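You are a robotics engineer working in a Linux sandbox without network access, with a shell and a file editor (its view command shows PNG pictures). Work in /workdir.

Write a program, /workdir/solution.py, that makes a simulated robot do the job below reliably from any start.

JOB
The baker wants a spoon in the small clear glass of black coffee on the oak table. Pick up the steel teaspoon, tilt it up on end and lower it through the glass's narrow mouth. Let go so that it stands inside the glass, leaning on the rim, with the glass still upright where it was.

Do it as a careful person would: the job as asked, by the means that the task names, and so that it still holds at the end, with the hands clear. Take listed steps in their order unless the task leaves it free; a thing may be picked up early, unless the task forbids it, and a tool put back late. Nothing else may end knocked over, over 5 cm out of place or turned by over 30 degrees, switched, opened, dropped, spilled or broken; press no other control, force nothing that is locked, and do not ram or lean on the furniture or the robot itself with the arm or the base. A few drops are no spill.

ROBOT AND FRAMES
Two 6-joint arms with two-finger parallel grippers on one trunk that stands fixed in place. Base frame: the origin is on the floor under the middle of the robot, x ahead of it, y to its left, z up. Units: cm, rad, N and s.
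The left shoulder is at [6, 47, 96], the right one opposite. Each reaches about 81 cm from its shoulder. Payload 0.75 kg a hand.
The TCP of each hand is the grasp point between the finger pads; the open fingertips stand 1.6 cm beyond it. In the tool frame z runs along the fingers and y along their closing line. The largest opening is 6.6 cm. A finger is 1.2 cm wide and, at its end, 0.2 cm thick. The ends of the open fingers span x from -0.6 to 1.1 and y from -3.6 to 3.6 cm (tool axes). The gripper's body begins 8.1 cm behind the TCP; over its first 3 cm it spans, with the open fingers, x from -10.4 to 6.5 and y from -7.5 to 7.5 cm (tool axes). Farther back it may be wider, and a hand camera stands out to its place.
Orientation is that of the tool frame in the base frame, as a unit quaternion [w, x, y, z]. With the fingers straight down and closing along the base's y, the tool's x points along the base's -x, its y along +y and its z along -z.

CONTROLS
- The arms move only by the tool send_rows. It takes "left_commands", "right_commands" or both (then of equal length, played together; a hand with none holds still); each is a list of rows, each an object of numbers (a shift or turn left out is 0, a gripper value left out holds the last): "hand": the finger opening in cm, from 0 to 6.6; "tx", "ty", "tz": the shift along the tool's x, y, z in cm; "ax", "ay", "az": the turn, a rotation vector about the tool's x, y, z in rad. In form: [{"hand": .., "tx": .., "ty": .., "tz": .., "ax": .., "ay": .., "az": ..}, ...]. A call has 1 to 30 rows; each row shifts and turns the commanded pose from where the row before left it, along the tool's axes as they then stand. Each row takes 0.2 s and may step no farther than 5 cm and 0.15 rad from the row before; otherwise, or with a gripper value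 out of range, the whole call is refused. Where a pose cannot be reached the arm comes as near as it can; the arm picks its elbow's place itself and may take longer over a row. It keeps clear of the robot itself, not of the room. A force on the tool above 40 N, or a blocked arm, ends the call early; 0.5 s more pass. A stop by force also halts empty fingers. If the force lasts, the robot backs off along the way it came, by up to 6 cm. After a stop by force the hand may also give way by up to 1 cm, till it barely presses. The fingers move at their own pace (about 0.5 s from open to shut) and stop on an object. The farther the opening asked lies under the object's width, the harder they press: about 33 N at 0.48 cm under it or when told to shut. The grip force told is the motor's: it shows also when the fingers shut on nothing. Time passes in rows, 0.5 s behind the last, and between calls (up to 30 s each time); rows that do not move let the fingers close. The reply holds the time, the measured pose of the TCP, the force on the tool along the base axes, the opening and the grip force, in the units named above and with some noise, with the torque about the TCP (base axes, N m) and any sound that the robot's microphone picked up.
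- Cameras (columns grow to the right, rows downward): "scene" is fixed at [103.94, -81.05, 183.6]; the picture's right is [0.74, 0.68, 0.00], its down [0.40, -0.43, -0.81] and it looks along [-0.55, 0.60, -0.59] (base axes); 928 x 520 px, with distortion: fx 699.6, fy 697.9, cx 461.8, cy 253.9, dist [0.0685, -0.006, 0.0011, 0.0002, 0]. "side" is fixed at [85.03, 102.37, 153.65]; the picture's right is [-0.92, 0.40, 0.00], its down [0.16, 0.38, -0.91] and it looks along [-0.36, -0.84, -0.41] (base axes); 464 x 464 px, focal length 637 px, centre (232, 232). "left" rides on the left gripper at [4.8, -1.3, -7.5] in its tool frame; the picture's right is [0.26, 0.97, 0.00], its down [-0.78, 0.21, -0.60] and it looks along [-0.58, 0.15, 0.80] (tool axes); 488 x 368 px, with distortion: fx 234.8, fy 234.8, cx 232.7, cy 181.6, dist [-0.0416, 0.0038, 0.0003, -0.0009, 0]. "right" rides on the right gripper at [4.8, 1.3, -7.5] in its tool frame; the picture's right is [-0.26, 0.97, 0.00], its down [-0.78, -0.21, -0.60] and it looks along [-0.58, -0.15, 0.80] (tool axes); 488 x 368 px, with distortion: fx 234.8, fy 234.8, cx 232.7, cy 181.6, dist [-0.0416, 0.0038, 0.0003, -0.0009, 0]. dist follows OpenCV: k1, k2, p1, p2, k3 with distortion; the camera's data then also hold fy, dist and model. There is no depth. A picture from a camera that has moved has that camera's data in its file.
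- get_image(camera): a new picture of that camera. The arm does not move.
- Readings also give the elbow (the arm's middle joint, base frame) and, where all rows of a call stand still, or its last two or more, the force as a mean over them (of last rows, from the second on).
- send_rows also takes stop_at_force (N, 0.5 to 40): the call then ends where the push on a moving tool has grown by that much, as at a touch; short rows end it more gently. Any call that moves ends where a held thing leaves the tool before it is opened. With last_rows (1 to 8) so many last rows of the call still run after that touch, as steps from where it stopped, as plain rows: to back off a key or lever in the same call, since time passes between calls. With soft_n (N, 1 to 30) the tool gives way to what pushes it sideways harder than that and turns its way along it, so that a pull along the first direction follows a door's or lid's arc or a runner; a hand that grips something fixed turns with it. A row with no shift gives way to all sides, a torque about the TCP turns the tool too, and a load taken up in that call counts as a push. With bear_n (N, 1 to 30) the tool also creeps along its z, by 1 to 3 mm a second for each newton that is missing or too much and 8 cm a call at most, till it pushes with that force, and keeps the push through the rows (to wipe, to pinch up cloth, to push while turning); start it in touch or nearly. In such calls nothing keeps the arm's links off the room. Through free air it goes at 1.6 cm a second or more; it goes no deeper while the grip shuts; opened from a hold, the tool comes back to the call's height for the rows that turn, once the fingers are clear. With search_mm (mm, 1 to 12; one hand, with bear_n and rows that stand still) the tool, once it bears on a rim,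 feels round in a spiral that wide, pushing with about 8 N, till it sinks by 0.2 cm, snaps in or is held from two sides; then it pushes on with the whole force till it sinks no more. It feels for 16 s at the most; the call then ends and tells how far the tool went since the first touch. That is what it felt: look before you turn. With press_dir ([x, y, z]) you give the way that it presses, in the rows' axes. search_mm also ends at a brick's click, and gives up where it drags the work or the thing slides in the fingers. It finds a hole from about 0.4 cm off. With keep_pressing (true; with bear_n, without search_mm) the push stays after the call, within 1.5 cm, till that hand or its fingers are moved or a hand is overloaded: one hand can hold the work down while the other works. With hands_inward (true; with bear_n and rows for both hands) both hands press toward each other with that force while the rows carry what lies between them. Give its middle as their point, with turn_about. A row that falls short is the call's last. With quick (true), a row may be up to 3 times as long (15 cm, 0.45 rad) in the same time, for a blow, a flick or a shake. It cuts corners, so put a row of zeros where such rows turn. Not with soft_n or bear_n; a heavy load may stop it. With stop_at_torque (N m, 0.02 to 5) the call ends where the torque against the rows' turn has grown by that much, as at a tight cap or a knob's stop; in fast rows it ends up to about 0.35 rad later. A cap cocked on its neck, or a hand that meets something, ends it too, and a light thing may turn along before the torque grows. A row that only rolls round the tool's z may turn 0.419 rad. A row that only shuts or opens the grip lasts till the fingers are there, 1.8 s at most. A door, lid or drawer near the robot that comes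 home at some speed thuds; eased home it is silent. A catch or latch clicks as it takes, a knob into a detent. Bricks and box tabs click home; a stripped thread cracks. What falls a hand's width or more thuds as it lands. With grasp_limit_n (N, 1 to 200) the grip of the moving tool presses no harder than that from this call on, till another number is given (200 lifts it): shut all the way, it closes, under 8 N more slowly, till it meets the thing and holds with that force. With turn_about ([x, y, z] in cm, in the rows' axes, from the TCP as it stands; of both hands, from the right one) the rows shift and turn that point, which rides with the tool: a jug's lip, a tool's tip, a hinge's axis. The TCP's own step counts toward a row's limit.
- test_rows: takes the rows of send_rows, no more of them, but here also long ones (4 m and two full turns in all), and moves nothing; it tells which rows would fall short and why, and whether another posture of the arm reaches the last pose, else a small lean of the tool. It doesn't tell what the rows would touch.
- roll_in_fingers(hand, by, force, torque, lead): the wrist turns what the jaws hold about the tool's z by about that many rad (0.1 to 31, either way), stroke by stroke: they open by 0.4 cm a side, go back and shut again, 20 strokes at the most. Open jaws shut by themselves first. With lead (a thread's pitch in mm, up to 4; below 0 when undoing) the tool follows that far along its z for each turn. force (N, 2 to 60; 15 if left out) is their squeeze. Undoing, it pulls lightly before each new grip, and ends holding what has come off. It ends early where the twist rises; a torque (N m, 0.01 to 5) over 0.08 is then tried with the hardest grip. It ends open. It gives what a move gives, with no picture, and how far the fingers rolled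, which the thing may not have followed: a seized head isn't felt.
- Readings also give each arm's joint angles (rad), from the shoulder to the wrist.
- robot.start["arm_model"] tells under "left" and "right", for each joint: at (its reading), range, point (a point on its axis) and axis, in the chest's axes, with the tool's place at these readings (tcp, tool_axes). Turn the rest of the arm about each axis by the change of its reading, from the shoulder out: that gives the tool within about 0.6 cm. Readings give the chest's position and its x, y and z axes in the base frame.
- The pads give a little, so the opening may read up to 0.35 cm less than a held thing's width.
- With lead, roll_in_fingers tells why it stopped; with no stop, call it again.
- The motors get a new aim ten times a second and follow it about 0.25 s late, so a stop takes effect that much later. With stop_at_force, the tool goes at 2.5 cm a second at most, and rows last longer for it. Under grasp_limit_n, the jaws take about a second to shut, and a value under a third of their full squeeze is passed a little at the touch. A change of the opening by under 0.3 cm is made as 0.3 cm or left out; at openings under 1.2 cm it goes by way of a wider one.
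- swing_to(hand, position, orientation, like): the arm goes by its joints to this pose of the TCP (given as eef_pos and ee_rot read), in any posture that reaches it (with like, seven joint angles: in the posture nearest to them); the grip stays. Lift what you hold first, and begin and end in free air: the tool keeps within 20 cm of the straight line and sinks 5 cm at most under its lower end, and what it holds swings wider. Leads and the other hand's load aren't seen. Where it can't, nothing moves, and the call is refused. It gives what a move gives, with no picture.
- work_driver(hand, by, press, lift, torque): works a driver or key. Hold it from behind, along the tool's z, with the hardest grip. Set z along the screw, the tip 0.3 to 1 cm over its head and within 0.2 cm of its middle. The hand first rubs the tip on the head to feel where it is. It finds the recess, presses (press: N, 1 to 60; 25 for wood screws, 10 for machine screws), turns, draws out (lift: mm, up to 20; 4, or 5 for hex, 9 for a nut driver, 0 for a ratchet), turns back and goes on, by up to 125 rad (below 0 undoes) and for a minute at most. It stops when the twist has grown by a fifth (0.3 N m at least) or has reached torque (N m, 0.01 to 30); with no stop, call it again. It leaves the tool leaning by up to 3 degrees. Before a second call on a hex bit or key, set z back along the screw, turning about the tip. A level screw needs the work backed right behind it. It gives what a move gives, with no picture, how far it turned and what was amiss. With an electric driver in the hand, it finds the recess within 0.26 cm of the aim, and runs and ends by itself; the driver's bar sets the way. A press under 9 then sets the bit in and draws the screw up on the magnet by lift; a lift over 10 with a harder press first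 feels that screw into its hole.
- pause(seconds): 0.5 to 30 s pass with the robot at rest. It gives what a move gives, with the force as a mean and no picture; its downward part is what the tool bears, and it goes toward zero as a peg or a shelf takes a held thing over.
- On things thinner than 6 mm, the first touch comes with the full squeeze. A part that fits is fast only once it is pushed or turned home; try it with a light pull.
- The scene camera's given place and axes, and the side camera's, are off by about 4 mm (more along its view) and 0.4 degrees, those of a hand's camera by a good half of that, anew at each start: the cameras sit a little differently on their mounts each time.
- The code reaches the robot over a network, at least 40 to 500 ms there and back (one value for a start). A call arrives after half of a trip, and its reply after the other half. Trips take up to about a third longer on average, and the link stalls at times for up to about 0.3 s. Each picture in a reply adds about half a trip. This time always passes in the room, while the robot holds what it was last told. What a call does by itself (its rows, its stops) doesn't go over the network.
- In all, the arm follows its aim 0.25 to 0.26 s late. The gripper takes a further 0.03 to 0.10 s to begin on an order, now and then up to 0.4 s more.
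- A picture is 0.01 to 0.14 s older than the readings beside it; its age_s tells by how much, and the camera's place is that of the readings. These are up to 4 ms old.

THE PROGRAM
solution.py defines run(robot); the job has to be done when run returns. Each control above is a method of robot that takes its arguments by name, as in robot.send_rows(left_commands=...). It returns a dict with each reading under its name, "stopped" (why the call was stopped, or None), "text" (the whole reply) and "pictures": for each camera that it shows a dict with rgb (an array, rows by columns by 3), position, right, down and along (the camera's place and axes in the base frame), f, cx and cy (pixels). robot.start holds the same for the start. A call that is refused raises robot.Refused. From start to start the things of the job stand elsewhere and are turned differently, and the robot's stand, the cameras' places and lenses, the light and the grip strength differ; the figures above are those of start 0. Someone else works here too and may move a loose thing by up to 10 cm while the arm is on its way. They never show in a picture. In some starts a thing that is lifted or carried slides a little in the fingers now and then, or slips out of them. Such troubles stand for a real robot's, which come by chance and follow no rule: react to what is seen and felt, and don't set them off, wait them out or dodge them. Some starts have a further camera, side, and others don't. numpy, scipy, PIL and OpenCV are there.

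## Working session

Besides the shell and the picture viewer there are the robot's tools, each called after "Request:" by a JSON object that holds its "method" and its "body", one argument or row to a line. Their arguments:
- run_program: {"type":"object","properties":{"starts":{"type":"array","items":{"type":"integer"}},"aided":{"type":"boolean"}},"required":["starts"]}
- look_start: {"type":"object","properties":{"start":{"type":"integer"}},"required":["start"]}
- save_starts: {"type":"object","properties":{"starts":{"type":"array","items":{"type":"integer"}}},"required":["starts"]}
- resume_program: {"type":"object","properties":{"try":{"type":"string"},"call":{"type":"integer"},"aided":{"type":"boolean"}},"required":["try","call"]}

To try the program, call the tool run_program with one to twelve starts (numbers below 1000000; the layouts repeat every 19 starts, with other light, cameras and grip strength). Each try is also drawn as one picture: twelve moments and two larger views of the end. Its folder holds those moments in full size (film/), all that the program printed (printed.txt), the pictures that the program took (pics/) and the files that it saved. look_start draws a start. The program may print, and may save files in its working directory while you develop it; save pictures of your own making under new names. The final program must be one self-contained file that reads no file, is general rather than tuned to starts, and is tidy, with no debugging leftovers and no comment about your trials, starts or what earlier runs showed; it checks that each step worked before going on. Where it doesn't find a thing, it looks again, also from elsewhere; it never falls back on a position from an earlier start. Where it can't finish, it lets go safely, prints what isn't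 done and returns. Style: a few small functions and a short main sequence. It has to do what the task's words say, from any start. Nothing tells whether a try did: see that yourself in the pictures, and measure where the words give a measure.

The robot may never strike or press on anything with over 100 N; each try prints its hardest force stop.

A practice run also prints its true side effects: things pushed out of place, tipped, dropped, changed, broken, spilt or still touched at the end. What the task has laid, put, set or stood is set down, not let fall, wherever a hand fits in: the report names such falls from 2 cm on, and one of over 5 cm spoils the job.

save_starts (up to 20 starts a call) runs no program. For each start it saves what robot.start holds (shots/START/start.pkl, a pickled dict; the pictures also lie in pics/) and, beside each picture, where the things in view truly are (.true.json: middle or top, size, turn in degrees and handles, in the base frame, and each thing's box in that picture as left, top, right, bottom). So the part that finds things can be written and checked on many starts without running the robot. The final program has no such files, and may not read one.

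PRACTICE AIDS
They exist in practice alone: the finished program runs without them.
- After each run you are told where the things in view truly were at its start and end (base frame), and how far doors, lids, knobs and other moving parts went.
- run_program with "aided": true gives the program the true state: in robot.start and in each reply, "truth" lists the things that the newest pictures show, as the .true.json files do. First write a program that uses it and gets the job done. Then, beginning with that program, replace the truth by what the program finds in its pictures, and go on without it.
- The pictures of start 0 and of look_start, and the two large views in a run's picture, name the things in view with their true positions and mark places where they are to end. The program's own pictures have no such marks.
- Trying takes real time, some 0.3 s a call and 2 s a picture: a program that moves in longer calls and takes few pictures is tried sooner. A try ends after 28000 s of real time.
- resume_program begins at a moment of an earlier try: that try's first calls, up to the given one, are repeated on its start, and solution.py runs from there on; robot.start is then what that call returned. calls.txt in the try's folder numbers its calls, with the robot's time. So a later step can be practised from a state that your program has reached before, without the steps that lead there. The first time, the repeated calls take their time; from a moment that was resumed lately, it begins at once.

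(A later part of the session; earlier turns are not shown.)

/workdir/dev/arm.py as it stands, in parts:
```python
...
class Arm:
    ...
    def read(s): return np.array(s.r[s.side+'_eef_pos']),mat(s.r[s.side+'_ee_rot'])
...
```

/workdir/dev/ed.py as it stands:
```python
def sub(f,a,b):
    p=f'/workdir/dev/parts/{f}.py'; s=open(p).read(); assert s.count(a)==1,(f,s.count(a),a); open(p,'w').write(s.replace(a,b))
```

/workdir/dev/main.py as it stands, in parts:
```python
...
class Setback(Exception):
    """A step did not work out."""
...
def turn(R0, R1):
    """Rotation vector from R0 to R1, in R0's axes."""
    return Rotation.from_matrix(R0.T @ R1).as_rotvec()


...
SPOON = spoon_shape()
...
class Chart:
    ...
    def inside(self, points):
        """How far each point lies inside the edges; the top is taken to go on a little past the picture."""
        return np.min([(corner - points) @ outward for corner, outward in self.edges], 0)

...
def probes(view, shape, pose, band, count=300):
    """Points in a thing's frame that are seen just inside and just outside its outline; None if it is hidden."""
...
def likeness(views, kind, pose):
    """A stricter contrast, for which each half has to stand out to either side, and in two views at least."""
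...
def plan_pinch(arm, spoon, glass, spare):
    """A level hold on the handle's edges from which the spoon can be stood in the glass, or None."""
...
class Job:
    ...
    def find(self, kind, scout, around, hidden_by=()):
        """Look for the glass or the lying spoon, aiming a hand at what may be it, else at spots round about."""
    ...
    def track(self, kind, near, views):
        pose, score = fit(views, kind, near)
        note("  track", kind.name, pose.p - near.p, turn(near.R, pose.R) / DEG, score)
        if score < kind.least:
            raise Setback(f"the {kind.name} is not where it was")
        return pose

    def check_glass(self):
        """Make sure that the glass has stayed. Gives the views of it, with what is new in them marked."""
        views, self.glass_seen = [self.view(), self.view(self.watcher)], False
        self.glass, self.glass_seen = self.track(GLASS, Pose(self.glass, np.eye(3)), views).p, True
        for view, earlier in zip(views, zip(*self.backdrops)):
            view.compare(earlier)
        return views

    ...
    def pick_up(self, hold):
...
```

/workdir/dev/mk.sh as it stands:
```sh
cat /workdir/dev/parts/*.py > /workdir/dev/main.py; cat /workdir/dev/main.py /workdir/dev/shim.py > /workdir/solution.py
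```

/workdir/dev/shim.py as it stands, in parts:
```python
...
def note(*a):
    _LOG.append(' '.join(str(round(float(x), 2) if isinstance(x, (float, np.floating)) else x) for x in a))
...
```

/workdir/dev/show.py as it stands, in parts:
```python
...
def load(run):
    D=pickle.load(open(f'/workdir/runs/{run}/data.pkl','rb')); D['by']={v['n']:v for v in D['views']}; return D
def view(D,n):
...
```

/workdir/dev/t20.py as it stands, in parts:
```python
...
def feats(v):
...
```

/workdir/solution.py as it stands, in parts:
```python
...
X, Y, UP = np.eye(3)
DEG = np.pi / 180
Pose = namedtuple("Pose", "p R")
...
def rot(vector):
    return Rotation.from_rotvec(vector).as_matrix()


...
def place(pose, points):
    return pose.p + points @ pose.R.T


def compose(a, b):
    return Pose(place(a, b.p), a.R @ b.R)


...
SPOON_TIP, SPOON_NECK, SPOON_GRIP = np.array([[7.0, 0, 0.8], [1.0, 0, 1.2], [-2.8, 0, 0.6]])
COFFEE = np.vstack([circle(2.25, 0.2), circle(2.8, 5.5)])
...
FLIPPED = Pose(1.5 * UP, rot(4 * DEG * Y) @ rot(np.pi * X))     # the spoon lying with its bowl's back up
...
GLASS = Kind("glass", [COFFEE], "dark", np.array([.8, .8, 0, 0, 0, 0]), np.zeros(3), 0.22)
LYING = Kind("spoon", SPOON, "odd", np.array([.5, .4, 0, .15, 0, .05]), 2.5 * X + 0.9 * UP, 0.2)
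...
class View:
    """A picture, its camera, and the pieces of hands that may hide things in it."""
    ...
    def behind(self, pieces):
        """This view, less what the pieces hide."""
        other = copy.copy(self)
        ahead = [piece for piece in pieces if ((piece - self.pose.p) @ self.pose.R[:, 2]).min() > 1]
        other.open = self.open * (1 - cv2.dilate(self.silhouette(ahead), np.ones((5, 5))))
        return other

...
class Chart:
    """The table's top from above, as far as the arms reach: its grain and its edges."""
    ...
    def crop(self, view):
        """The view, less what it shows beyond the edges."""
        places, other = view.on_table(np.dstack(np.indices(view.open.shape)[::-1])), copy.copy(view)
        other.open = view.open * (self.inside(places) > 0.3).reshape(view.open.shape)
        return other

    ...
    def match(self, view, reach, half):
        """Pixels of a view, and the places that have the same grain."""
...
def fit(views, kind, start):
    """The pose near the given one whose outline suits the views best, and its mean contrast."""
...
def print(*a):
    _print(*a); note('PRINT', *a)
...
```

```bash
cd /workdir; cat dev/t20.py; echo ------; cat /tmp/x.py; echo -----; cat dev/t17.py; ls; ls dev
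```

```text
import sys,types,pickle,os,glob,re; sys.path[:0]=['/workdir','/workdir/dev']
from solution import *
import show
def events(first):
    for run in sorted(os.path.basename(p) for p in glob.glob('/workdir/runs/0*') if os.path.exists(p+'/data.pkl') and int(os.path.basename(p)[:3])>=first):
        L=open(f'/workdir/runs/{run}/log.txt').read().split('\n'); ns=[]; D=None; k=0
        for l in L:
            m=re.match(r' +view (\w+) (\d+)',l)
            if m: ns.append(int(m[2]))
            if l.startswith('find spoon') and k<(18 if run=='016_start41' else 9):
                D=D or show.load(run); k+=1
                yield run,D,ns[-2:]
def feats(v):
    weight = v.wood[..., None]
    usual = (v.rgb * weight).sum((0, 1)) / (weight.sum() + 1)
    total, share = (cv2.GaussianBlur(image, (0, 0), 14) for image in (v.rgb * weight, v.wood))
    around = (total + 0.02 * usual) / (share[..., None] + 0.02)
    pale = 1 - (v.rgb[..., 0] - v.rgb[..., 2]) / np.maximum(around[..., 0] - around[..., 2], 5)
    shade = np.log((around[..., 1] + 8) / (v.rgb[..., 1] + 8))
    L=np.log(v.rgb[...,1]+8); tex=cv2.GaussianBlur(np.abs(L-cv2.GaussianBlur(L,(0,0),2)),(0,0),.7)
    return np.dstack([pale,shade,tex]).astype(np.float32)
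if __name__=='__main__':
  R=[]
  for i,(run,D,ns) in enumerate(events(10)):
    if i%2!=int(sys.argv[1]): continue
    rec=D['by'][ns[-1]]; g=rec['glass']; T=rec['truth']; chart=Chart(View(D['pics'][0]))
    V=[chart.crop(show.view(D,n).behind([g+COFFEE])) for n in ns]; F=[feats(v) for v in V]
    true=np.r_[np.array(T['teaspoon']['centre'][:2])+g[:2]-T['coffee glass']['centre'][:2],90]
    sh=np.array([[6,47,96],[6,-47,96]])
    for st in [p for v in V for p in guesses(v,LYING) if chart.inside(p.p)>-5 and np.linalg.norm(p.p-sh,axis=1).min()<82]:
        p,sc=fit(V,LYING,st)
        if sc>0.08:
            dy=abs((heading(p.R[:,0])/DEG-T['teaspoon']['yaw']+180)%360-180); pv=[]
            for v,f in zip(V,F):
                sides=probes(v,SPOON,p,0.4)
                pv.append(sides and [dict(q=s.astype(np.float32),f=v.sample(f,place(p,s)[None])[0]) for s in sides])
            R.append(dict(run=run,ns=ns,p=p.p,R=p.R,tilt=T['teaspoon']['tilt'],d=np.linalg.norm((p.p-true)[:2]),dy=dy,sc=sc,pv=pv,inside=chart.inside(p.p)))
  pickle.dump(R,open(f'/tmp/Q{sys.argv[1]}.pkl','wb'))
------
import pickle,numpy as np,itertools,sys,warnings; warnings.simplefilter('ignore')
np.set_printoptions(precision=2,suppress=True,linewidth=220)
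R=pickle.load(open('/tmp/Q0.pkl','rb'))+pickle.load(open('/tmp/Q1.pkl','rb'))
ev={}
for r in R: ev.setdefault((r['run'],r['ns'][0]),[]).append(r)
def quad(r,rate,rate_out=None):
    out=[]
    for pv in r['pv']:
        if pv:
            i,o=pv; a,b=rate(i['f']),(rate_out or rate)(o['f']); row=[]
            for front,left in itertools.product((1,0),repeat=2):
                x,y=a[(i['q'][:,0]>2.5)==front],b[((o['q'][:,0]>2.5)==front)&((o['q'][:,1]>0)==left)]
                row.append(x.mean()-y.mean() if len(x) and len(y) else 0)
            out.append(row)
    return np.sum(out,0)/2 if out else np.zeros(4)
def rep(name,rate,show=0,rate_out=None,comb=lambda q:(q.min()+q.mean())/2):
    for r in R: r['q']=quad(r,rate,rate_out); r['x']=comb(r['q'])
    best=[max([r for r in e if r['d']<1.5 and r['dy']<15],key=lambda r:r['x'],default=None) for e in ev.values()]
    k=np.array([b is not None and all(b['pv']) for b in best]); T=np.array([b['x'] if b else -1 for b in best])
    F=np.array([max([r['x'] for r in e if r['d']>11],default=-1) for e in ev.values()]); P=np.array([max([r['x'] for r in e if 2.5<r['d']<11 or r['d']<2.5 and r['dy']>20],default=-1) for e in ev.values()])
    print(f'{name:22s}',k.sum(),'true',np.percentile(T[k],[0,2,5,10,50]),'far',np.percentile(F,[90,95,98,100]),'ratio %.2f'%(np.percentile(T[k],4)/np.percentile(F,97)),'margin',np.sort((T-np.maximum(F,P))[k])[:5])
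    for r in sorted([r for r in R if r['d']>11],key=lambda r:-r['x'])[:show]: print('  F',r['run'],r['ns'],r['p'],'%.2f in %.1f d %.1f dy %.0f'%(r['x'],r['inside'],r['d'],r['dy']),[bool(p) for p in r['pv']],r['q'])
    for r in sorted([b for b,kk in zip(best,k) if kk],key=lambda r:r['x'])[:show]: print('  T',r['run'],r['ns'],r['p'],'%.2f in %.1f'%(r['x'],r['inside']),r['q'])
def mk(dark=.6,bright=.6,off=.12,gain=1,tex=0,pw=1):
    return lambda f:np.clip(gain*(pw*np.clip(f[:,0],0,1)+dark*np.maximum(f[:,1],0)+bright*np.maximum(-f[:,1],0)+tex*f[:,2]-off),0,1)
if __name__=='__main__':
  rep('now',mk(),8)
  for d in (.3,0,-.3):
    for b in (.6,1.5): rep(f'dark {d} bright {b}',mk(d,b))
  for t in (1,3):
    for d in (.6,0,-.3): rep(f'tex {t} dark {d}',mk(d,1,.12+.04*t,tex=t))
  rep('gain2',mk(gain=2)); rep('gain2 d0',mk(0,1,gain=2)); rep('off .25 gain 2',mk(off=.25,gain=2))
-----
# scores of the hover tracks, true and moved
import sys,types,pickle,os,glob,re; sys.path[:0]=['/workdir','/workdir/dev']
from solution import *
import show
out=[]
for run in sorted(os.path.basename(p) for p in glob.glob('/workdir/runs/0*') if os.path.exists(p+'/data.pkl') and int(os.path.basename(p)[:3])>=10):
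    L=open(f'/workdir/runs/{run}/log.txt').read().split('\n'); ns=[]; D=None; near=None
    for l in L:
        m=re.match(r' +view (\w+) (\d+)',l)
        if m: ns.append(int(m[2]))
        if l.startswith('find spoon'):
            v=[float(x) for x in re.findall(r'-?\d+\.?\d*',l)]; near=Pose(np.r_[v[:2],90],rot(v[3]*DEG*UP))
            if v[4]<0: near=compose(near,FLIPPED)
        if 'track spoon' in l:
            D=D or show.load(run); g=D['by'][ns[-1]]['glass']; old=float(l.split()[-1])
            *others,own=[show.view(D,n).behind([g+COFFEE]) for n in ns[-3:]]
            p,sc=fit([own],LYING,near); p2,sc2=fit(others,LYING,near)
            T=D['by'][ns[-1]]['truth']
            print(run,ns[-1],'old %.2f own %.2f others %.2f'%(old,sc,sc2),'tilt',T['teaspoon']['tilt'],'roll %.0f'%(np.arcsin(p.R[2,1])/DEG),'grip diff',(place(p,SPOON_GRIP)-place(p2,SPOON_GRIP))[:2])
            if old>.24: near=p
dev
pics
runs
shots
solution.py
start0
__pycache__
arm.py
cam.py
ed.py
fric.py
kin.py
lg.sh
main.py
main_v1.py
mk.sh
mont.py
parts
reg1.py
shape.py
shim.py
show.py
t1.py
t10.py
t11.py
t12.py
t13.py
t14.py
t15.py
t16.py
t17.py
t18.py
t19.py
t2.py
t20.py
t21.py
t3.py
t4.py
t5.py
t6.py
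t7.py
t8.py
t9.py
vis.py
```

```bash
cd /workdir; python - <<'E'
import sys; sys.path.insert(0,'dev')
from ed import sub
sub('2_seeing',"self.odd = np.clip(np.clip(pale, 0, 1) + 0.6 * np.abs(shade) - 0.12, 0, 1).astype(np.float32)",
 "self.odd = np.clip(2.2 * (np.clip(pale, 0, 1) + 0.6 * np.maximum(-shade, 0) - 0.15), 0, 1).astype(np.float32)")
E
sh dev/mk.sh; cat dev/show.py
cat > dev/t22.py <<'E'
# hover tracks with the new rating: scores and shift against the old fit
import sys,types,pickle,os,glob,re; sys.path[:0]=['/workdir','/workdir/dev']
from solution import *
import show
from t20 import feats
def old(v):
    o=copy.copy(v); f=feats(v); o.odd=np.clip(np.clip(f[...,0],0,1)+.6*np.abs(f[...,1])-.12,0,1).astype(np.float32); return o
runs=sorted(os.path.basename(p) for p in glob.glob('/workdir/runs/0*') if os.path.exists(p+'/data.pkl') and int(os.path.basename(p)[:3])>=13)
for run in runs[int(sys.argv[1])::2]:
    L=open(f'/workdir/runs/{run}/log.txt').read().split('\n'); ns=[]; D=None; near=None
    for l in L:
        m=re.match(r' +view (\w+) (\d+)',l)
        if m: ns.append(int(m[2]))
        if l.startswith('find spoon'):
            v=[float(x) for x in re.findall(r'-?\d+\.?\d*',l)]
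            if len(v)>4:
                near=Pose(np.r_[v[:2],90],rot(v[3]*DEG*UP))
                if v[4]<0: near=compose(near,FLIPPED)
        if 'track spoon' in l:
            D=D or show.load(run); g=D['by'][ns[-1]]['glass']; was=float(l.split()[-1]); chart=Chart(View(D['pics'][0]))
            *others,own=[chart.crop(show.view(D,n).behind([g+COFFEE])) for n in ns[-3:]]
            p,sc=fit([own],LYING,near); p2,sc2=fit(others,LYING,near); p0,sc0=fit([old(own)],LYING,near)
            T=D['by'][ns[-1]]['truth']
            true=np.r_[np.array(T['teaspoon']['centre'][:2])+g[:2]-T['coffee glass']['centre'][:2],90]
            print(run,ns[-1],'was %.2f old %.2f own %.2f others %.2f'%(was,sc0,sc,sc2),'dtrue %.1f'%np.linalg.norm((p.p-true)[:2]),'grip new-old',((place(p,SPOON_GRIP)-place(p0,SPOON_GRIP))@p.R)[:2],'own-others',((place(p,SPOON_GRIP)-place(p2,SPOON_GRIP))@p.R)[:2],flush=True)
            if was>.24: near=p
E
(python dev/t22.py 0 > /tmp/h0.txt &  python dev/t22.py 1 > /tmp/h1.txt; wait); sort /tmp/h0.txt /tmp/h1.txt | wc -l;  sort -k8 -n /tmp/h0.txt /tmp/h1.txt | head -40
```

```text
# show.py RUN COLS SCALE n n n ... : views by number, with hand silhouettes
import pickle,sys,numpy as np,cv2
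from PIL import Image
sys.path.insert(0,'/workdir')
import solution as S
import types
ARMS={}
def load(run):
    D=pickle.load(open(f'/workdir/runs/{run}/data.pkl','rb')); D['by']={v['n']:v for v in D['views']}; return D
def view(D,n):
    v=D['by'][n]; V=S.View(D['pics'][n]); V.pose=S.Pose(*v['pose'])
    V.pose=S.Pose(V.pose.p,S.Rotation.from_matrix(V.pose.R).as_matrix())
    if 'bodies' not in v:
        if not ARMS: st=pickle.load(open('/workdir/shots/0/start.pkl','rb')); ARMS.update({s:S.Arm(types.SimpleNamespace(start=st),s) for s in ('left','right')})
        v['bodies']={}
        for side,a in v['arms'].items():
            A=ARMS[side]; P=S.Pose(*a[0]); q=A.inverse(P); el=A.shoulder+A.upper*(S.rot(A.sense*q[0]*S.UP)@S.rot((q[1]+A.crook)*S.Y))[:,2]
            A.reply={side+'_elbow':el,side+'_eef_pos':P.p,side+'_ee_rot':S.Rotation.from_matrix(P.R).as_quat(scalar_first=True),side+'_finger_gap':a[1]}
            v['bodies'][side]=A.body()
    return V.behind([p for side,b in v['bodies'].items() for p in b[:2 if side==v['camera'] else None]])
    return V.behind([S.place(S.Pose(*a[0]),p) for side,a in v['arms'].items() for p in S.hand_shape(a[1])[:2 if side==v['camera'] else None]])
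if __name__=='__main__':
    cols,sc=int(sys.argv[1]),float(sys.argv[2]); t=[]
    for a in sys.argv[3:]:
        if '_' in a: D=load(a); continue
        V=view(D,int(a)); im=V.rgb.astype(np.uint8).copy()
        cv2.drawContours(im,cv2.findContours((V.open<.5).astype(np.uint8),cv2.RETR_LIST,cv2.CHAIN_APPROX_NONE)[0],-1,(0,255,255),1)
        k=min(488*sc/im.shape[1],368*sc/im.shape[0]); im=cv2.resize(im,None,fx=k,fy=k,interpolation=cv2.INTER_AREA)
        c=np.zeros((int(368*sc)+1,int(488*sc)+1,3),np.uint8); c[:im.shape[0],:im.shape[1]]=im; cv2.putText(c,a,(3,16),0,.6,(255,255,0)); t.append(c)
    t+=[t[0]*0]*(-len(t)%cols)
    Image.fromarray(np.vstack([np.hstack(t[i:i+cols]) for i in range(0,len(t),cols)])).save('/tmp/a.png')
0Traceback (most recent call last):
  File "/workdir/dev/t22.py", line 25, in <module>
    print(run,ns[-1],'was %.2f old %.2f own %.2f others %.2f'%(was,sc0,sc,sc2),'dtrue %.1f'%np.linalg.norm((p.p-true)[:2]),'grip new-old',((place(p,SPOON_GRIP)-place(p0,SPOON_GRIP))@p.R)[:2],'own-others',((place(p,SPOON_GRIP)-place(p2,SPOON_GRIP))@p.R)[:2],flush=True)
    ~~~~~^^^^^^^^^^^^^^^^^^^^^^^^^^^^^^^^^^^^^^^^^^^^^^^^^^^^^^^^^^^^^^^^^^^^^^^^^^^^^^^^^^^^^^^^^^^^^^^^^^^^^^^^^^^^^^^^^^^^^^^^^^^^^^^^^^^^^^^^^^^^^^^^^^^^^^^^^^^^^^^^^^^^^^^^^^^^^^^^^^^^^^^^^^^^^^^^^^^^^^^^^^^^^^^^^^^^^^^^^^^^^^^^^^^^^^^^^^^^^^^^^^^^^^^^^^^^^^^^^^^
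TypeError: print() got an unexpected keyword argument 'flush'
Traceback (most recent call last):
  File "/workdir/dev/t22.py", line 25, in <module>
    print(run,ns[-1],'was %.2f old %.2f own %.2f others %.2f'%(was,sc0,sc,sc2),'dtrue %.1f'%np.linalg.norm((p.p-true)[:2]),'grip new-old',((place(p,SPOON_GRIP)-place(p0,SPOON_GRIP))@p.R)[:2],'own-others',((place(p,SPOON_GRIP)-place(p2,SPOON_GRIP))@p.R)[:2],flush=True)
    ~~~~~^^^^^^^^^^^^^^^^^^^^^^^^^^^^^^^^^^^^^^^^^^^^^^^^^^^^^^^^^^^^^^^^^^^^^^^^^^^^^^^^^^^^^^^^^^^^^^^^^^^^^^^^^^^^^^^^^^^^^^^^^^^^^^^^^^^^^^^^^^^^^^^^^^^^^^^^^^^^^^^^^^^^^^^^^^^^^^^^^^^^^^^^^^^^^^^^^^^^^^^^^^^^^^^^^^^^^^^^^^^^^^^^^^^^^^^^^^^^^^^^^^^^^^^^^^^^^^^^^^^
TypeError: print() got an unexpected keyword argument 'flush'
```

```bash
cd /workdir; sed -i 's/,flush=True)/)/' dev/t22.py; export OMP_NUM_THREADS=1; time (python dev/t22.py 0 > /tmp/h0.txt &  python dev/t22.py 1 > /tmp/h1.txt; wait); sort /tmp/h0.txt /tmp/h1.txt | wc -l;  sort -k8 -n /tmp/h0.txt /tmp/h1.txt | head -40
```

```text
193
013_start17 12 was -0.00 old 0.00 own -0.00 others -0.00 dtrue 7.0 grip new-old [ 0.15 -0.31] own-others [-0.16 -0.34]
013_start22 12 was 0.00 old 0.00 own 0.00 others 0.01 dtrue 8.6 grip new-old [-0.16 -0.24] own-others [0.74 1.4 ]
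013_start23 12 was 0.02 old 0.01 own 0.00 others 0.02 dtrue 5.6 grip new-old [ 0.52 -0.45] own-others [ 0.27 -0.84]
013_start8 12 was 0.01 old 0.01 own 0.00 others 0.00 dtrue 5.7 grip new-old [0.18 0.3 ] own-others [0.63 1.41]
013_start8 29 was 0.24 old 0.00 own 0.00 others 0.00 dtrue 29.2 grip new-old [0. 0.] own-others [0. 0.]
013_start8 36 was 0.00 old 0.00 own 0.00 others 0.28 dtrue 0.5 grip new-old [0. 0.] own-others [ 0.15 -0.06]
015_start35 52 was 0.00 old 0.01 own 0.00 others -0.00 dtrue 9.3 grip new-old [-0.21 -0.12] own-others [-0.46 -0.39]
015_start36 12 was 0.01 old 0.01 own 0.00 others 0.00 dtrue 8.6 grip new-old [-0.02  0.01] own-others [0.21 0.14]
016_start35 16 was 0.04 old 0.00 own 0.00 others 0.08 dtrue 7.9 grip new-old [-0.32  0.01] own-others [-1.98 -1.41]
016_start37 14 was 0.02 old 0.02 own 0.00 others 0.02 dtrue 5.3 grip new-old [-0.05  0.1 ] own-others [-0.17 -0.23]
016_start39 14 was 0.01 old 0.01 own 0.00 others -0.00 dtrue 7.3 grip new-old [ 0.05 -0.23] own-others [-0.06  0.09]
013_start13 12 was 0.01 old 0.01 own 0.01 others -0.00 dtrue 8.3 grip new-old [0.08 0.03] own-others [0.15 0.4 ]
013_start21 12 was 0.01 old 0.01 own 0.01 others 0.00 dtrue 6.7 grip new-old [ 0.17 -0.42] own-others [-0.   -0.29]
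013_start24 12 was 0.00 old 0.02 own 0.01 others 0.00 dtrue 7.0 grip new-old [0.04 1.15] own-others [ 0.35 -0.06]
015_start32 12 was 0.00 old 0.00 own 0.01 others 0.01 dtrue 7.3 grip new-old [ 0.53 -0.05] own-others [0.86 0.41]
016_start41 14 was 0.00 old 0.00 own 0.01 others 0.00 dtrue 4.9 grip new-old [0.13 0.29] own-others [-0.22  0.42]
013_start25 12 was 0.06 old 0.07 own 0.06 others 0.08 dtrue 9.3 grip new-old [0.18 0.02] own-others [0.68 0.15]
013_start2 12 was 0.07 old 0.07 own 0.09 others 0.01 dtrue 5.6 grip new-old [0.52 0.11] own-others [0.66 1.57]
015_start27 12 was 0.04 old 0.14 own 0.18 others 0.10 dtrue 5.9 grip new-old [0.35 0.01] own-others [-0.98  0.09]
016_start41 206 was 0.00 old 0.17 own 0.24 others 0.39 dtrue 1.0 grip new-old [ 0.37 -0.09] own-others [-0.29 -0.77]
016_start41 88 was 0.17 old 0.22 own 0.30 others 0.36 dtrue 0.4 grip new-old [-0.08 -0.09] own-others [-0.22 -0.12]
016_start41 255 was 0.04 old 0.25 own 0.31 others 0.36 dtrue 1.1 grip new-old [ 0.37 -0.04] own-others [-0.38 -0.78]
016_start41 139 was 0.05 old 0.19 own 0.34 others 0.39 dtrue 1.6 grip new-old [0.03 0.02] own-others [-0.37 -0.64]
016_start41 70 was 0.25 old 0.25 own 0.34 others 0.52 dtrue 0.2 grip new-old [-0.04  0.02] own-others [ 0.06 -0.07]
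016_start41 79 was 0.17 old 0.20 own 0.35 others 0.41 dtrue 0.2 grip new-old [0.29 0.07] own-others [ 0.05 -0.08]
016_start45 14 was 0.14 old 0.21 own 0.35 others -0.01 dtrue 4.7 grip new-old [-0.39  0.22] own-others [-1.38  2.65]
016_start41 67 was 0.22 old 0.23 own 0.36 others 0.56 dtrue 0.2 grip new-old [ 0.01 -0.03] own-others [ 0.01 -0.11]
013_start8 19 was 0.28 old 0.31 own 0.37 others 0.44 dtrue 0.4 grip new-old [-0.02 -0.02] own-others [0.23 0.  ]
013_start23 19 was 0.29 old 0.33 own 0.40 others 0.42 dtrue 0.4 grip new-old [-0.17  0.07] own-others [-0.1   0.24]
013_start21 19 was 0.29 old 0.31 own 0.43 others 0.51 dtrue 0.3 grip new-old [ 0.18 -0.1 ] own-others [ 0.09 -0.02]
013_start8 22 was 0.31 old 0.39 own 0.46 others 0.43 dtrue 0.7 grip new-old [ 0.01 -0.13] own-others [ 0.23 -0.33]
013_start13 32 was 0.33 old 0.37 own 0.47 others 0.52 dtrue 0.3 grip new-old [-0.19 -0.  ] own-others [-0.03 -0.12]
013_start21 22 was 0.37 old 0.34 own 0.47 others 0.56 dtrue 0.3 grip new-old [ 0.23 -0.05] own-others [ 0.06 -0.14]
013_start23 22 was 0.31 old 0.43 own 0.50 others 0.47 dtrue 0.3 grip new-old [-0.   -0.02] own-others [-0.03  0.24]
015_start32 22 was 0.35 old 0.40 own 0.50 others 0.55 dtrue 0.8 grip new-old [ 0.24 -0.03] own-others [ 0.12 -0.28]
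013_start2 39 was 0.31 old 0.36 own 0.51 others 0.54 dtrue 0.2 grip new-old [0.07 0.02] own-others [-0.04  0.09]
013_start23 29 was 0.32 old 0.34 own 0.51 others 0.39 dtrue 0.3 grip new-old [-0.12 -0.01] own-others [-0.17  0.01]
015_start32 19 was 0.29 old 0.39 own 0.52 others 0.54 dtrue 0.7 grip new-old [ 0.1  -0.03] own-others [ 0.01 -0.18]
013_start8 46 was 0.43 old 0.43 own 0.53 others 0.47 dtrue 0.5 grip new-old [ 0.07 -0.03] own-others [-0.02 -0.03]
015_start27 24 was 0.39 old 0.46 own 0.53 others 0.49 dtrue 0.1 grip new-old [ 0.03 -0.  ] own-others [-0.13  0.09]
real	1m25.729s
user	2m31.285s
sys	0m3.390s
```

```bash
cd /workdir; python - <<'E'
s=open('dev/t22.py').read()
s=s.replace("'dtrue %.1f'","'like %.2f %.2f all %.2f'%(likeness([own,own],LYING,p),likeness(others*2,LYING,p2),likeness([own]*2+others*2,LYING,p)),'dtrue %.1f'")
open('dev/t22.py','w').write(s)
E
export OMP_NUM_THREADS=1; time (python dev/t22.py 0 > /tmp/h0.txt &  python dev/t22.py 1 > /tmp/h1.txt; wait); sort -k12 -n /tmp/h0.txt /tmp/h1.txt | cut -c1-100 | sed -n 15,50p; python - <<'E'
import re,numpy as np
np.set_printoptions(precision=2,suppress=True)
A=np.array([[float(x) for x in re.findall(r'-?\d+\.\d*',l)] for f in '01' for l in open(f'/tmp/h{f}.txt')])
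k=(A[:,7]<1.2)&(A[:,2]>.3)&(A[:,3]>.2)
print(k.sum(),'new-old',A[k,8:10].mean(0),A[k,8:10].std(0),'own-others',A[k,10:12].mean(0),A[k,10:12].std(0),np.abs(A[k,10:12]).max(0))
E
```

```text
016_start41 14 was 0.00 old 0.00 own 0.01 others 0.00 like 0.00 0.00 all 0.00 dtrue 4.9 grip new-old
013_start2 12 was 0.07 old 0.07 own 0.09 others 0.01 like 0.02 -0.01 all -0.00 dtrue 5.6 grip new-ol
013_start25 12 was 0.06 old 0.07 own 0.06 others 0.08 like 0.07 0.03 all 0.03 dtrue 9.3 grip new-old
016_start45 14 was 0.14 old 0.21 own 0.35 others -0.01 like 0.09 -0.02 all 0.04 dtrue 4.7 grip new-o
015_start27 12 was 0.04 old 0.14 own 0.18 others 0.10 like 0.10 0.05 all 0.05 dtrue 5.9 grip new-old
013_start8 36 was 0.00 old 0.00 own 0.00 others 0.28 like 0.14 0.21 all 0.19 dtrue 0.5 grip new-old 
016_start41 206 was 0.00 old 0.17 own 0.24 others 0.39 like 0.15 0.36 all 0.08 dtrue 1.0 grip new-ol
016_start41 255 was 0.04 old 0.25 own 0.31 others 0.36 like 0.19 0.31 all 0.07 dtrue 1.1 grip new-ol
016_start41 79 was 0.17 old 0.20 own 0.35 others 0.41 like 0.24 0.35 all 0.30 dtrue 0.2 grip new-old
016_start41 88 was 0.17 old 0.22 own 0.30 others 0.36 like 0.27 0.31 all 0.27 dtrue 0.4 grip new-old
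013_start23 19 was 0.29 old 0.33 own 0.40 others 0.42 like 0.29 0.38 all 0.28 dtrue 0.4 grip new-old
013_start8 19 was 0.28 old 0.31 own 0.37 others 0.44 like 0.29 0.42 all 0.37 dtrue 0.4 grip new-old 
016_start41 139 was 0.05 old 0.19 own 0.34 others 0.39 like 0.29 0.31 all 0.07 dtrue 1.6 grip new-ol
016_start41 70 was 0.25 old 0.25 own 0.34 others 0.52 like 0.32 0.51 all 0.39 dtrue 0.2 grip new-old
013_start12 42 was 0.38 old 0.45 own 0.61 others 0.38 like 0.34 0.21 all 0.27 dtrue 0.7 grip new-old
016_start41 67 was 0.22 old 0.23 own 0.36 others 0.56 like 0.34 0.54 all 0.43 dtrue 0.2 grip new-old
016_start43 14 was 0.51 old 0.51 own 0.58 others 0.41 like 0.34 0.33 all 0.34 dtrue 0.7 grip new-old
013_start21 19 was 0.29 old 0.31 own 0.43 others 0.51 like 0.35 0.39 all 0.39 dtrue 0.3 grip new-old
013_start8 22 was 0.31 old 0.39 own 0.46 others 0.43 like 0.35 0.40 all 0.18 dtrue 0.7 grip new-old 
013_start12 32 was 0.43 old 0.50 own 0.54 others 0.45 like 0.36 0.36 all 0.33 dtrue 0.4 grip new-old
013_start12 39 was 0.43 old 0.50 own 0.63 others 0.41 like 0.37 0.28 all 0.34 dtrue 0.6 grip new-old
013_start23 22 was 0.31 old 0.43 own 0.50 others 0.47 like 0.37 0.36 all 0.30 dtrue 0.3 grip new-old
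013_start21 22 was 0.37 old 0.34 own 0.47 others 0.56 like 0.38 0.39 all 0.41 dtrue 0.3 grip new-old
015_start31 20 was 0.41 old 0.47 own 0.68 others 0.54 like 0.39 0.41 all 0.28 dtrue 0.3 grip new-old
015_start33 22 was 0.37 old 0.43 own 0.59 others 0.45 like 0.39 0.37 all 0.32 dtrue 0.1 grip new-old
015_start34 12 was 0.34 old 0.46 own 0.63 others 0.48 like 0.40 0.41 all 0.45 dtrue 0.1 grip new-old
016_start37 30 was 0.49 old 0.45 own 0.62 others 0.58 like 0.40 0.51 all 0.42 dtrue 0.4 grip new-old
013_start12 22 was 0.52 old 0.55 own 0.69 others 0.47 like 0.41 0.35 all 0.33 dtrue 0.3 grip new-old
015_start26 9 was 0.37 old 0.45 own 0.64 others 0.46 like 0.42 0.37 all 0.43 dtrue 0.2 grip new-old 
015_start29 9 was 0.34 old 0.37 own 0.53 others 0.51 like 0.42 0.44 all 0.33 dtrue 0.2 grip new-old 
013_start12 19 was 0.48 old 0.51 own 0.66 others 0.50 like 0.43 0.39 all 0.40 dtrue 0.4 grip new-old
013_start13 32 was 0.33 old 0.37 own 0.47 others 0.52 like 0.43 0.48 all 0.43 dtrue 0.3 grip new-old
015_start29 12 was 0.38 old 0.38 own 0.55 others 0.56 like 0.43 0.33 all 0.39 dtrue 0.2 grip new-old
015_start32 22 was 0.35 old 0.40 own 0.50 others 0.55 like 0.43 0.50 all 0.26 dtrue 0.8 grip new-old
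016_start31 24 was 0.43 old 0.44 own 0.65 others 0.38 like 0.43 0.31 all 0.33 dtrue 0.2 grip new-old
016_start43 11 was 0.47 old 0.47 own 0.59 others 0.43 like 0.43 0.36 all 0.42 dtrue 0.7 grip new-old
170 new-old [ 0. -0.] [0.14 0.04] own-others [-0.03 -0.02] [0.17 0.11] [0.87 0.78]
real	1m25.585s
user	2m33.013s
sys	0m3.095s
```

```bash
cd /workdir; python - <<'E'
import sys; sys.path.insert(0,'dev')
from ed import sub
sub('2_seeing','''def likeness(views, kind, pose):
    """A stricter contrast, for which each half has to stand out to either side, and in two views at least."""''','''def likeness(views, kind, pose, needed=1):
    """A stricter contrast, for which each half has to stand out to either side, and in so many views at least."""''')
sub('2_seeing',"max(seen, 2)","max(seen, needed)")
sub('5_job',"likeness(views, kind, pose)) for pose in poses)","likeness(views, kind, pose, 2)) for pose in poses)")
E
sh dev/mk.sh
cat > dev/t23.py <<'E'
# glass tracks: fit contrast against likeness
import sys,types,pickle,os,glob,re; sys.path[:0]=['/workdir','/workdir/dev']
from solution import *
import show
runs=sorted(os.path.basename(p) for p in glob.glob('/workdir/runs/0*') if os.path.exists(p+'/data.pkl') and int(os.path.basename(p)[:3])>=15)
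for run in runs[int(sys.argv[1])::2]:
    L=open(f'/workdir/runs/{run}/log.txt').read().split('\n'); ns=[]; D=show.load(run); last=None
    for l in L:
        m=re.match(r' +view (\w+) (\d+)',l)
        if m: ns.append(int(m[2]))
        if 'track glass' in l and ns[-1]<130:
            use=ns[-1:] if last==ns[-1] else ns[-2:]; last=ns[-1]
            g=D['by'][ns[-1]]['glass']; V=[show.view(D,n) for n in use]
            p,sc=fit(V,GLASS,Pose(g,np.eye(3)))
            off=[fit(V,GLASS,Pose(g+d,np.eye(3)))[0] for d in ([4,0,0],[-3,5,0])]
            print(run,use,'fit %.2f like %.2f'%(sc,likeness(V,GLASS,p)),'|',*['d %.1f like %.2f'%(np.linalg.norm(o.p-p.p),likeness(V,GLASS,o)) for o in off])
E
export OMP_NUM_THREADS=1; time (python dev/t23.py 0 > /tmp/h0.txt &  python dev/t23.py 1 > /tmp/h1.txt; wait); cat /tmp/h0.txt /tmp/h1.txt | wc -l; cat /tmp/h0.txt /tmp/h1.txt | awk -F'like ' '{print $2+0, $0}' | sort -n | head -20
```

```text
278
0 015_start31 [37, 38] fit 0.00 like 0.00 | d 0.1 like 0.00 d 5.8 like 0.00
0 015_start31 [49, 50] fit 0.00 like 0.00 | d 4.6 like 0.03 d 5.8 like 0.00
0.12 015_start31 [7, 8] fit 0.18 like 0.12 | d 3.0 like 0.06 d 8.1 like 0.02
0.2 015_start27 [48, 49] fit 0.43 like 0.20 | d 0.0 like 0.20 d 7.9 like 0.01
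0.2 016_start43 [27] fit 0.42 like 0.20 | d 0.0 like 0.21 d 6.4 like -0.01
0.24 015_start37 [10, 11] fit 0.27 like 0.24 | d 2.5 like -0.01 d 5.9 like 0.02
0.24 015_start37 [7, 8] fit 0.27 like 0.24 | d 0.0 like 0.24 d 5.0 like -0.05
0.26 016_start43 [24, 25] fit 0.38 like 0.26 | d 0.0 like 0.28 d 5.9 like 0.00
0.27 016_start42 [20, 21] fit 0.38 like 0.27 | d 0.0 like 0.27 d 0.0 like 0.26
0.27 016_start42 [22, 23] fit 0.38 like 0.27 | d 0.0 like 0.27 d 0.0 like 0.26
0.27 016_start45 [44, 45] fit 0.36 like 0.27 | d 0.0 like 0.30 d 3.1 like 0.02
0.28 015_start28 [29, 30] fit 0.43 like 0.28 | d 0.0 like 0.25 d 9.1 like 0.01
0.29 015_start35 [74, 75] fit 0.39 like 0.29 | d 0.0 like 0.26 d 6.5 like -0.00
0.31 015_start29 [38, 39] fit 0.34 like 0.31 | d 0.0 like 0.27 d 7.3 like -0.00
0.31 016_start39 [36, 37] fit 0.36 like 0.31 | d 0.0 like 0.31 d 0.1 like 0.32
0.31 016_start39 [46, 47] fit 0.36 like 0.31 | d 0.0 like 0.30 d 3.2 like -0.01
0.32 016_start39 [27, 28] fit 0.37 like 0.32 | d 0.0 like 0.31 d 0.0 like 0.32
0.32 016_start39 [40, 41] fit 0.37 like 0.32 | d 0.0 like 0.32 d 3.2 like -0.01
0.32 016_start39 [42, 43] fit 0.37 like 0.32 | d 0.0 like 0.32 d 0.0 like 0.33
0.32 016_start39 [44, 45] fit 0.37 like 0.32 | d 0.0 like 0.32 d 1.9 like 0.03
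real	1m40.084s
user	2m56.233s
sys	0m0.905s
```

```bash
cd /workdir; python - <<'E'
import sys; sys.path.insert(0,'dev')
from ed import sub
sub('5_job','''    def candidates(self, kind, views, earlier):''','''    def trim(self, kind, view):
        """The view, less what could be mistaken for the lying spoon: the coffee, and all beyond the table."""
        return self.chart.crop(view.behind([self.glass + COFFEE])) if kind is LYING else view

    def candidates(self, kind, views, earlier):''')
sub('5_job',"def find(self, kind, scout, around, hidden_by=()):","def find(self, kind, scout, around):")
sub('5_job',"looks.append(self.view(scout).behind(hidden_by))","looks.append(self.trim(kind, self.view(scout)))")
sub('5_job',"looks[-2:] + [self.view().behind(hidden_by)], found)","looks[-2:] + [self.trim(kind, self.view())], found)")
sub('5_job',"self.find(LYING, self.arm, around, [self.glass + COFFEE])","self.find(LYING, self.arm, around)")
sub('5_job','''    def track(self, kind, near, views):
        pose, score = fit(views, kind, near)
        note("  track", kind.name, pose.p - near.p, turn(near.R, pose.R) / DEG, score)
        if score < kind.least:
            raise Setback(f"the {kind.name} is not where it was")
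        return pose
''','''    def glass_in(self, views):
        """Where the views show the glass, near to where it was."""
        pose, score = fit(views, GLASS, Pose(self.glass, np.eye(3)))
        note("  track glass", pose.p - self.glass, score)
        self.glass_seen = score > GLASS.least
        if not self.glass_seen:
            raise Setback("the glass is not where it was")
        return pose.p
''')
sub('5_job','''        views, self.glass_seen = [self.view(), self.view(self.watcher)], False
        self.glass, self.glass_seen = self.track(GLASS, Pose(self.glass, np.eye(3)), views).p, True
''','''        views = [self.view(), self.view(self.watcher)]
        self.glass = self.glass_in(views)
''')
sub('5_job','''    def straddle(self, hold):''','''    def check_spoon(self):
        """Make sure that the lying spoon has stayed, by the camera of the hand over it where that can see it."""
        *others, own = (self.trim(LYING, view) for view in (*self.check_glass(), self.view(self.arm)))
        views = [own] if probes(own, SPOON, self.spoon, 0.9) else others
        was = self.spoon  # note
        self.spoon = fit(views, LYING, self.spoon)[0]
        note("  track spoon", self.spoon.p - was.p, turn(was.R, self.spoon.R) / DEG, len(views), likeness(views, LYING, self.spoon))
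        if likeness(views, LYING, self.spoon) < LYING.least:
            raise Setback("the spoon is not where it was")

    def straddle(self, hold):''')
sub('5_job','''            *others, own = (view.behind([self.glass + COFFEE]) for view in (*self.check_glass(), self.view(arm)))
            self.spoon = self.track(LYING, self.spoon, [own] if probes(own, SPOON, self.spoon, 0.9) else others)
''','''            self.check_spoon()
''')
sub('5_job','''        glass = self.track(GLASS, Pose(self.glass, np.eye(3)), [view]).p
''','''        glass = self.glass_in([view])
''')
sub('5_job','''            if hold := plan_pinch(self.arm, self.spoon, self.glass, 3.0) or plan_pinch(self.arm, self.spoon, self.glass, 1.5):
                self.pick_up(hold)''','''            hold = plan_pinch(self.arm, self.spoon, self.glass, 3.0) or plan_pinch(self.arm, self.spoon, self.glass, 1.5)
            if hold and self.chart.inside(place(self.spoon, hold.point)) > 0.5:
                self.pick_up(hold)''')
E
sh dev/mk.sh; python -c "import solution"; cat dev/lg.sh
```

```text
grep -vE "^ +(view|to |left|right|tie [0-9]|travel)|track glass" /workdir/runs/$1/log.txt | sed -E 's/ +/ /g; s/np.int64//g; s/\[ /[/g; s/ \]/]/g' | cut -c1-170
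```

Request:
{"method": "run_program", "body": {
  "starts": [38,41,35,31,46,47,48,49,50,51,52,53],
  "aided": true
}}

```text
start 38: the program ran to its end; ended at 220 s after 125 calls; force stops 0; side effects: none; picture: runs/017_start38/film.png
truly, at the start (base frame, cm): teaspoon middle [63.4, 13.6, 90.7], turned 57.0 degrees; coffee glass middle [48.9, -2.6, 94.3], turned 52.0 degrees
truly, at the end (base frame, cm): teaspoon middle [49.6, -3.9, 96.5], turned 109.0 degrees; coffee glass middle [48.9, -2.6, 94.3], turned 52.0 degrees
truly, parts that move: probe thermometer button slides from 0 (shut) to 4 (open) mm: -0 at the start, -0 to -0 on the way, -0 at the end
The spoon stands in the glass.

start 41: the program ran to its end; ended at 274 s after 145 calls; force stops 0; side effects: none; picture: runs/017_start41/film.png
truly, at the start (base frame, cm): teaspoon middle [58.1, 23.5, 90.7], turned 159.0 degrees; coffee glass middle [60.4, -1.1, 94.3], turned -77.0 degrees
truly, at the end (base frame, cm): teaspoon middle [61.8, -1.4, 96.5], turned 167.0 degrees; coffee glass middle [60.4, -1.1, 94.3], turned -77.0 degrees
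truly, parts that move: probe thermometer button slides from 0 (shut) to 4 (open) mm: -0 at the start, -0 to -0 on the way, -0 at the end
Setback: the spoon is not where it was.
Setback: the left hand did not get where it was sent.
Setback: the spoon did not line up with the glass.
The spoon stands in the glass.

start 35: the program ran to its end; ended at 182 s after 122 calls; force stops 0; side effects: none; picture: runs/017_start35/film.png
truly, at the start (base frame, cm): teaspoon middle [47.6, 20.2, 90.7], turned -32.0 degrees; coffee glass middle [62.3, 6.2, 94.3], turned 160.0 degrees
truly, at the end (base frame, cm): teaspoon middle [63.6, 5.5, 96.4], turned 156.0 degrees; coffee glass middle [62.3, 6.2, 94.3], turned 160.0 degrees
truly, parts that move: probe thermometer button slides from 0 (shut) to 4 (open) mm: -0 at the start, -0 to -0 on the way, -0 at the end
Setback: the spoon is not where it was.
Setback: the spoon slipped out of the fingers.
Setback: the spoon slipped out of the fingers.
The spoon stands in the glass.

start 31: the program ran to its end; ended at 243 s after 134 calls; force stops 0; side effects: none; picture: runs/017_start31/film.png
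truly, at the start (base frame, cm): teaspoon middle [59.6, 16.5, 90.7], turned -146.0 degrees; coffee glass middle [49.9, -0.9, 94.3], turned 15.0 degrees
truly, at the end (base frame, cm): teaspoon middle [51.3, -1.1, 96.4], turned 174.0 degrees; coffee glass middle [49.9, -0.9, 94.3], turned 15.0 degrees
truly, parts that move: probe thermometer button slides from 0 (shut) to 4 (open) mm: -0 at the start, -0 to -0 on the way, -0 at the end
The spoon stands in the glass.

start 46: the program ran to its end; ended at 134 s after 92 calls; force stops 0; side effects: none; picture: runs/017_start46/film.png
truly, at the start (base frame, cm): teaspoon middle [57.6, 12.7, 90.7], turned 134.0 degrees; coffee glass middle [44.9, 0.5, 94.3], turned 106.0 degrees; flour brush middle [64.4, -10.6, 93.9], turned 50.0 degrees
truly, at the end (base frame, cm): teaspoon middle [44.8, -1.0, 96.4], turned 90.0 degrees; coffee glass middle [44.9, 0.5, 94.3], turned 106.0 degrees; flour brush middle [64.4, -10.6, 93.9], turned 50.0 degrees
truly, parts that move: probe thermometer button slides from 0 (shut) to 4 (open) mm: -0 at the start, -0 to -0 on the way, -0 at the end
Setback: the spoon is not where it was.
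The spoon stands in the glass.

start 47: the program ran to its end; ended at 199 s after 126 calls; force stops 0; side effects: none; picture: runs/017_start47/film.png
truly, at the start (base frame, cm): teaspoon middle [61.6, 15.1, 90.7], turned -31.0 degrees; coffee glass middle [54.0, 2.8, 94.3], turned 12.0 degrees
truly, at the end (base frame, cm): teaspoon middle [55.4, 2.4, 96.4], turned 160.0 degrees; coffee glass middle [54.0, 2.8, 94.3], turned 12.0 degrees
truly, parts that move: probe thermometer button slides from 0 (shut) to 4 (open) mm: -0 at the start, -0 to -0 on the way, -0 at the end
Setback: the spoon is not where it was.
Setback: the spoon slipped out of the fingers.
The spoon stands in the glass.

start 48: the program ran to its end; ended at 192 s after 106 calls; force stops 0; side effects: none; picture: runs/017_start48/film.png
truly, at the start (base frame, cm): teaspoon middle [55.7, 19.7, 90.7], turned 85.0 degrees; coffee glass middle [57.1, 0.4, 94.3], turned -124.0 degrees
truly, at the end (base frame, cm): teaspoon middle [58.0, -0.7, 96.4], turned 128.0 degrees; coffee glass middle [57.1, 0.4, 94.3], turned -124.0 degrees
truly, parts that move: probe thermometer button slides from 0 (shut) to 4 (open) mm: -0 at the start, -0 to -0 on the way, -0 at the end
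Setback: the spoon is not where it was.
The spoon stands in the glass.

start 49: the program ran to its end; ended at 94 s after 62 calls; force stops 0; side effects: none; picture: runs/017_start49/film.png
truly, at the start (base frame, cm): teaspoon middle [55.7, 23.2, 90.7], turned -37.0 degrees; coffee glass middle [57.5, 4.2, 94.3], turned -107.0 degrees
truly, at the end (base frame, cm): teaspoon middle [58.8, 3.6, 96.4], turned 164.0 degrees; coffee glass middle [57.5, 4.2, 94.3], turned -107.0 degrees
truly, parts that move: probe thermometer button slides from 0 (shut) to 4 (open) mm: -0 at the start, -0 to -0 on the way, -0 at the end
The spoon stands in the glass.

start 50: the program ran to its end; ended at 159 s after 103 calls; force stops 0; side effects: none; picture: runs/017_start50/film.png
truly, at the start (base frame, cm): teaspoon middle [59.6, 16.5, 90.7], turned -146.0 degrees; coffee glass middle [49.9, -0.9, 94.3], turned 15.0 degrees
truly, at the end (base frame, cm): teaspoon middle [51.2, -1.5, 96.5], turned 152.0 degrees; coffee glass middle [49.9, -0.9, 94.3], turned 15.0 degrees
truly, parts that move: probe thermometer button slides from 0 (shut) to 4 (open) mm: -0 at the start, -0 to -0 on the way, -0 at the end
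Setback: the spoon is not where it was.
The spoon stands in the glass.

start 51: the program ran to its end; ended at 184 s after 101 calls; force stops 0; side effects: none; picture: runs/017_start51/film.png
truly, at the start (base frame, cm): teaspoon middle [59.3, 21.0, 90.7], turned 161.0 degrees; coffee glass middle [49.4, 6.5, 94.3], turned 128.0 degrees
truly, at the end (base frame, cm): teaspoon middle [50.8, 6.3, 96.4], turned 172.0 degrees; coffee glass middle [49.4, 6.5, 94.3], turned 128.0 degrees
truly, parts that move: probe thermometer button slides from 0 (shut) to 4 (open) mm: -0 at the start, -0 to -0 on the way, -0 at the end
Setback: the spoon is not where it was.
The spoon stands in the glass.

start 52: the program ran to its end; ended at 1862 s after 981 calls; force stops 0; side effects: none; picture: runs/017_start52/film.png
truly, at the start (base frame, cm): teaspoon middle [50.2, 9.9, 90.7], turned -141.0 degrees; coffee glass middle [55.1, -6.0, 94.3], turned -153.0 degrees
truly, at the end (base frame, cm): teaspoon middle [56.0, -4.0, 97.1], turned -122.0 degrees; coffee glass middle [55.1, -6.0, 94.3], turned -153.0 degrees
truly, parts that move: probe thermometer button slides from 0 (shut) to 4 (open) mm: -0 at the start, -0 to -0 on the way, -0 at the end
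Setback: the spoon was not found.
Setback: the spoon was not found.
Setback: the spoon was not found.
Setback: the spoon was not found.
Setback: the spoon was not found.
Setback: the spoon was not found.
Setback: the spoon was not found.
Setback: the spoon was not found.
Setback: the spoon was not found.
Setback: the spoon was not found.
Setback: the spoon was not found.
Setback: the spoon was not found.
Setback: the spoon was not found.
Setback: the spoon was not found.
Setback: the spoon was not found.
Setback: the spoon was not found.
Setback: the spoon was not found.
Setback: the spoon was not found.
Setback: the spoon was not found.
Setback: the spoon was not found.
Setback: the spoon was not found.
Setback: the spoon was not found.
Setback: the spoon was not found.
Setback: the spoon was not found.
Setback: the spoon was not found.
Setback: the spoon was not found.
Setback: the spoon was not found.
Not done: the spoon was not seen standing in the glass.

start 53: the program ran to its end; ended at 199 s after 120 calls; force stops 0; side effects: none; picture: runs/017_start53/film.png
truly, at the start (base frame, cm): teaspoon middle [62.8, 20.2, 90.7], turned -47.0 degrees; coffee glass middle [47.3, 4.2, 94.3], turned 159.0 degrees
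truly, at the end (base frame, cm): teaspoon middle [48.2, 3.0, 96.4], turned 130.0 degrees; coffee glass middle [47.3, 4.2, 94.3], turned 160.0 degrees
truly, parts that move: probe thermometer button slides from 0 (shut) to 4 (open) mm: -0 at the start, -0 to -0 on the way, -0 at the end
Setback: the spoon did not line up with the glass.
Setback: the spoon did not line up with the glass.
The spoon stands in the glass.
```

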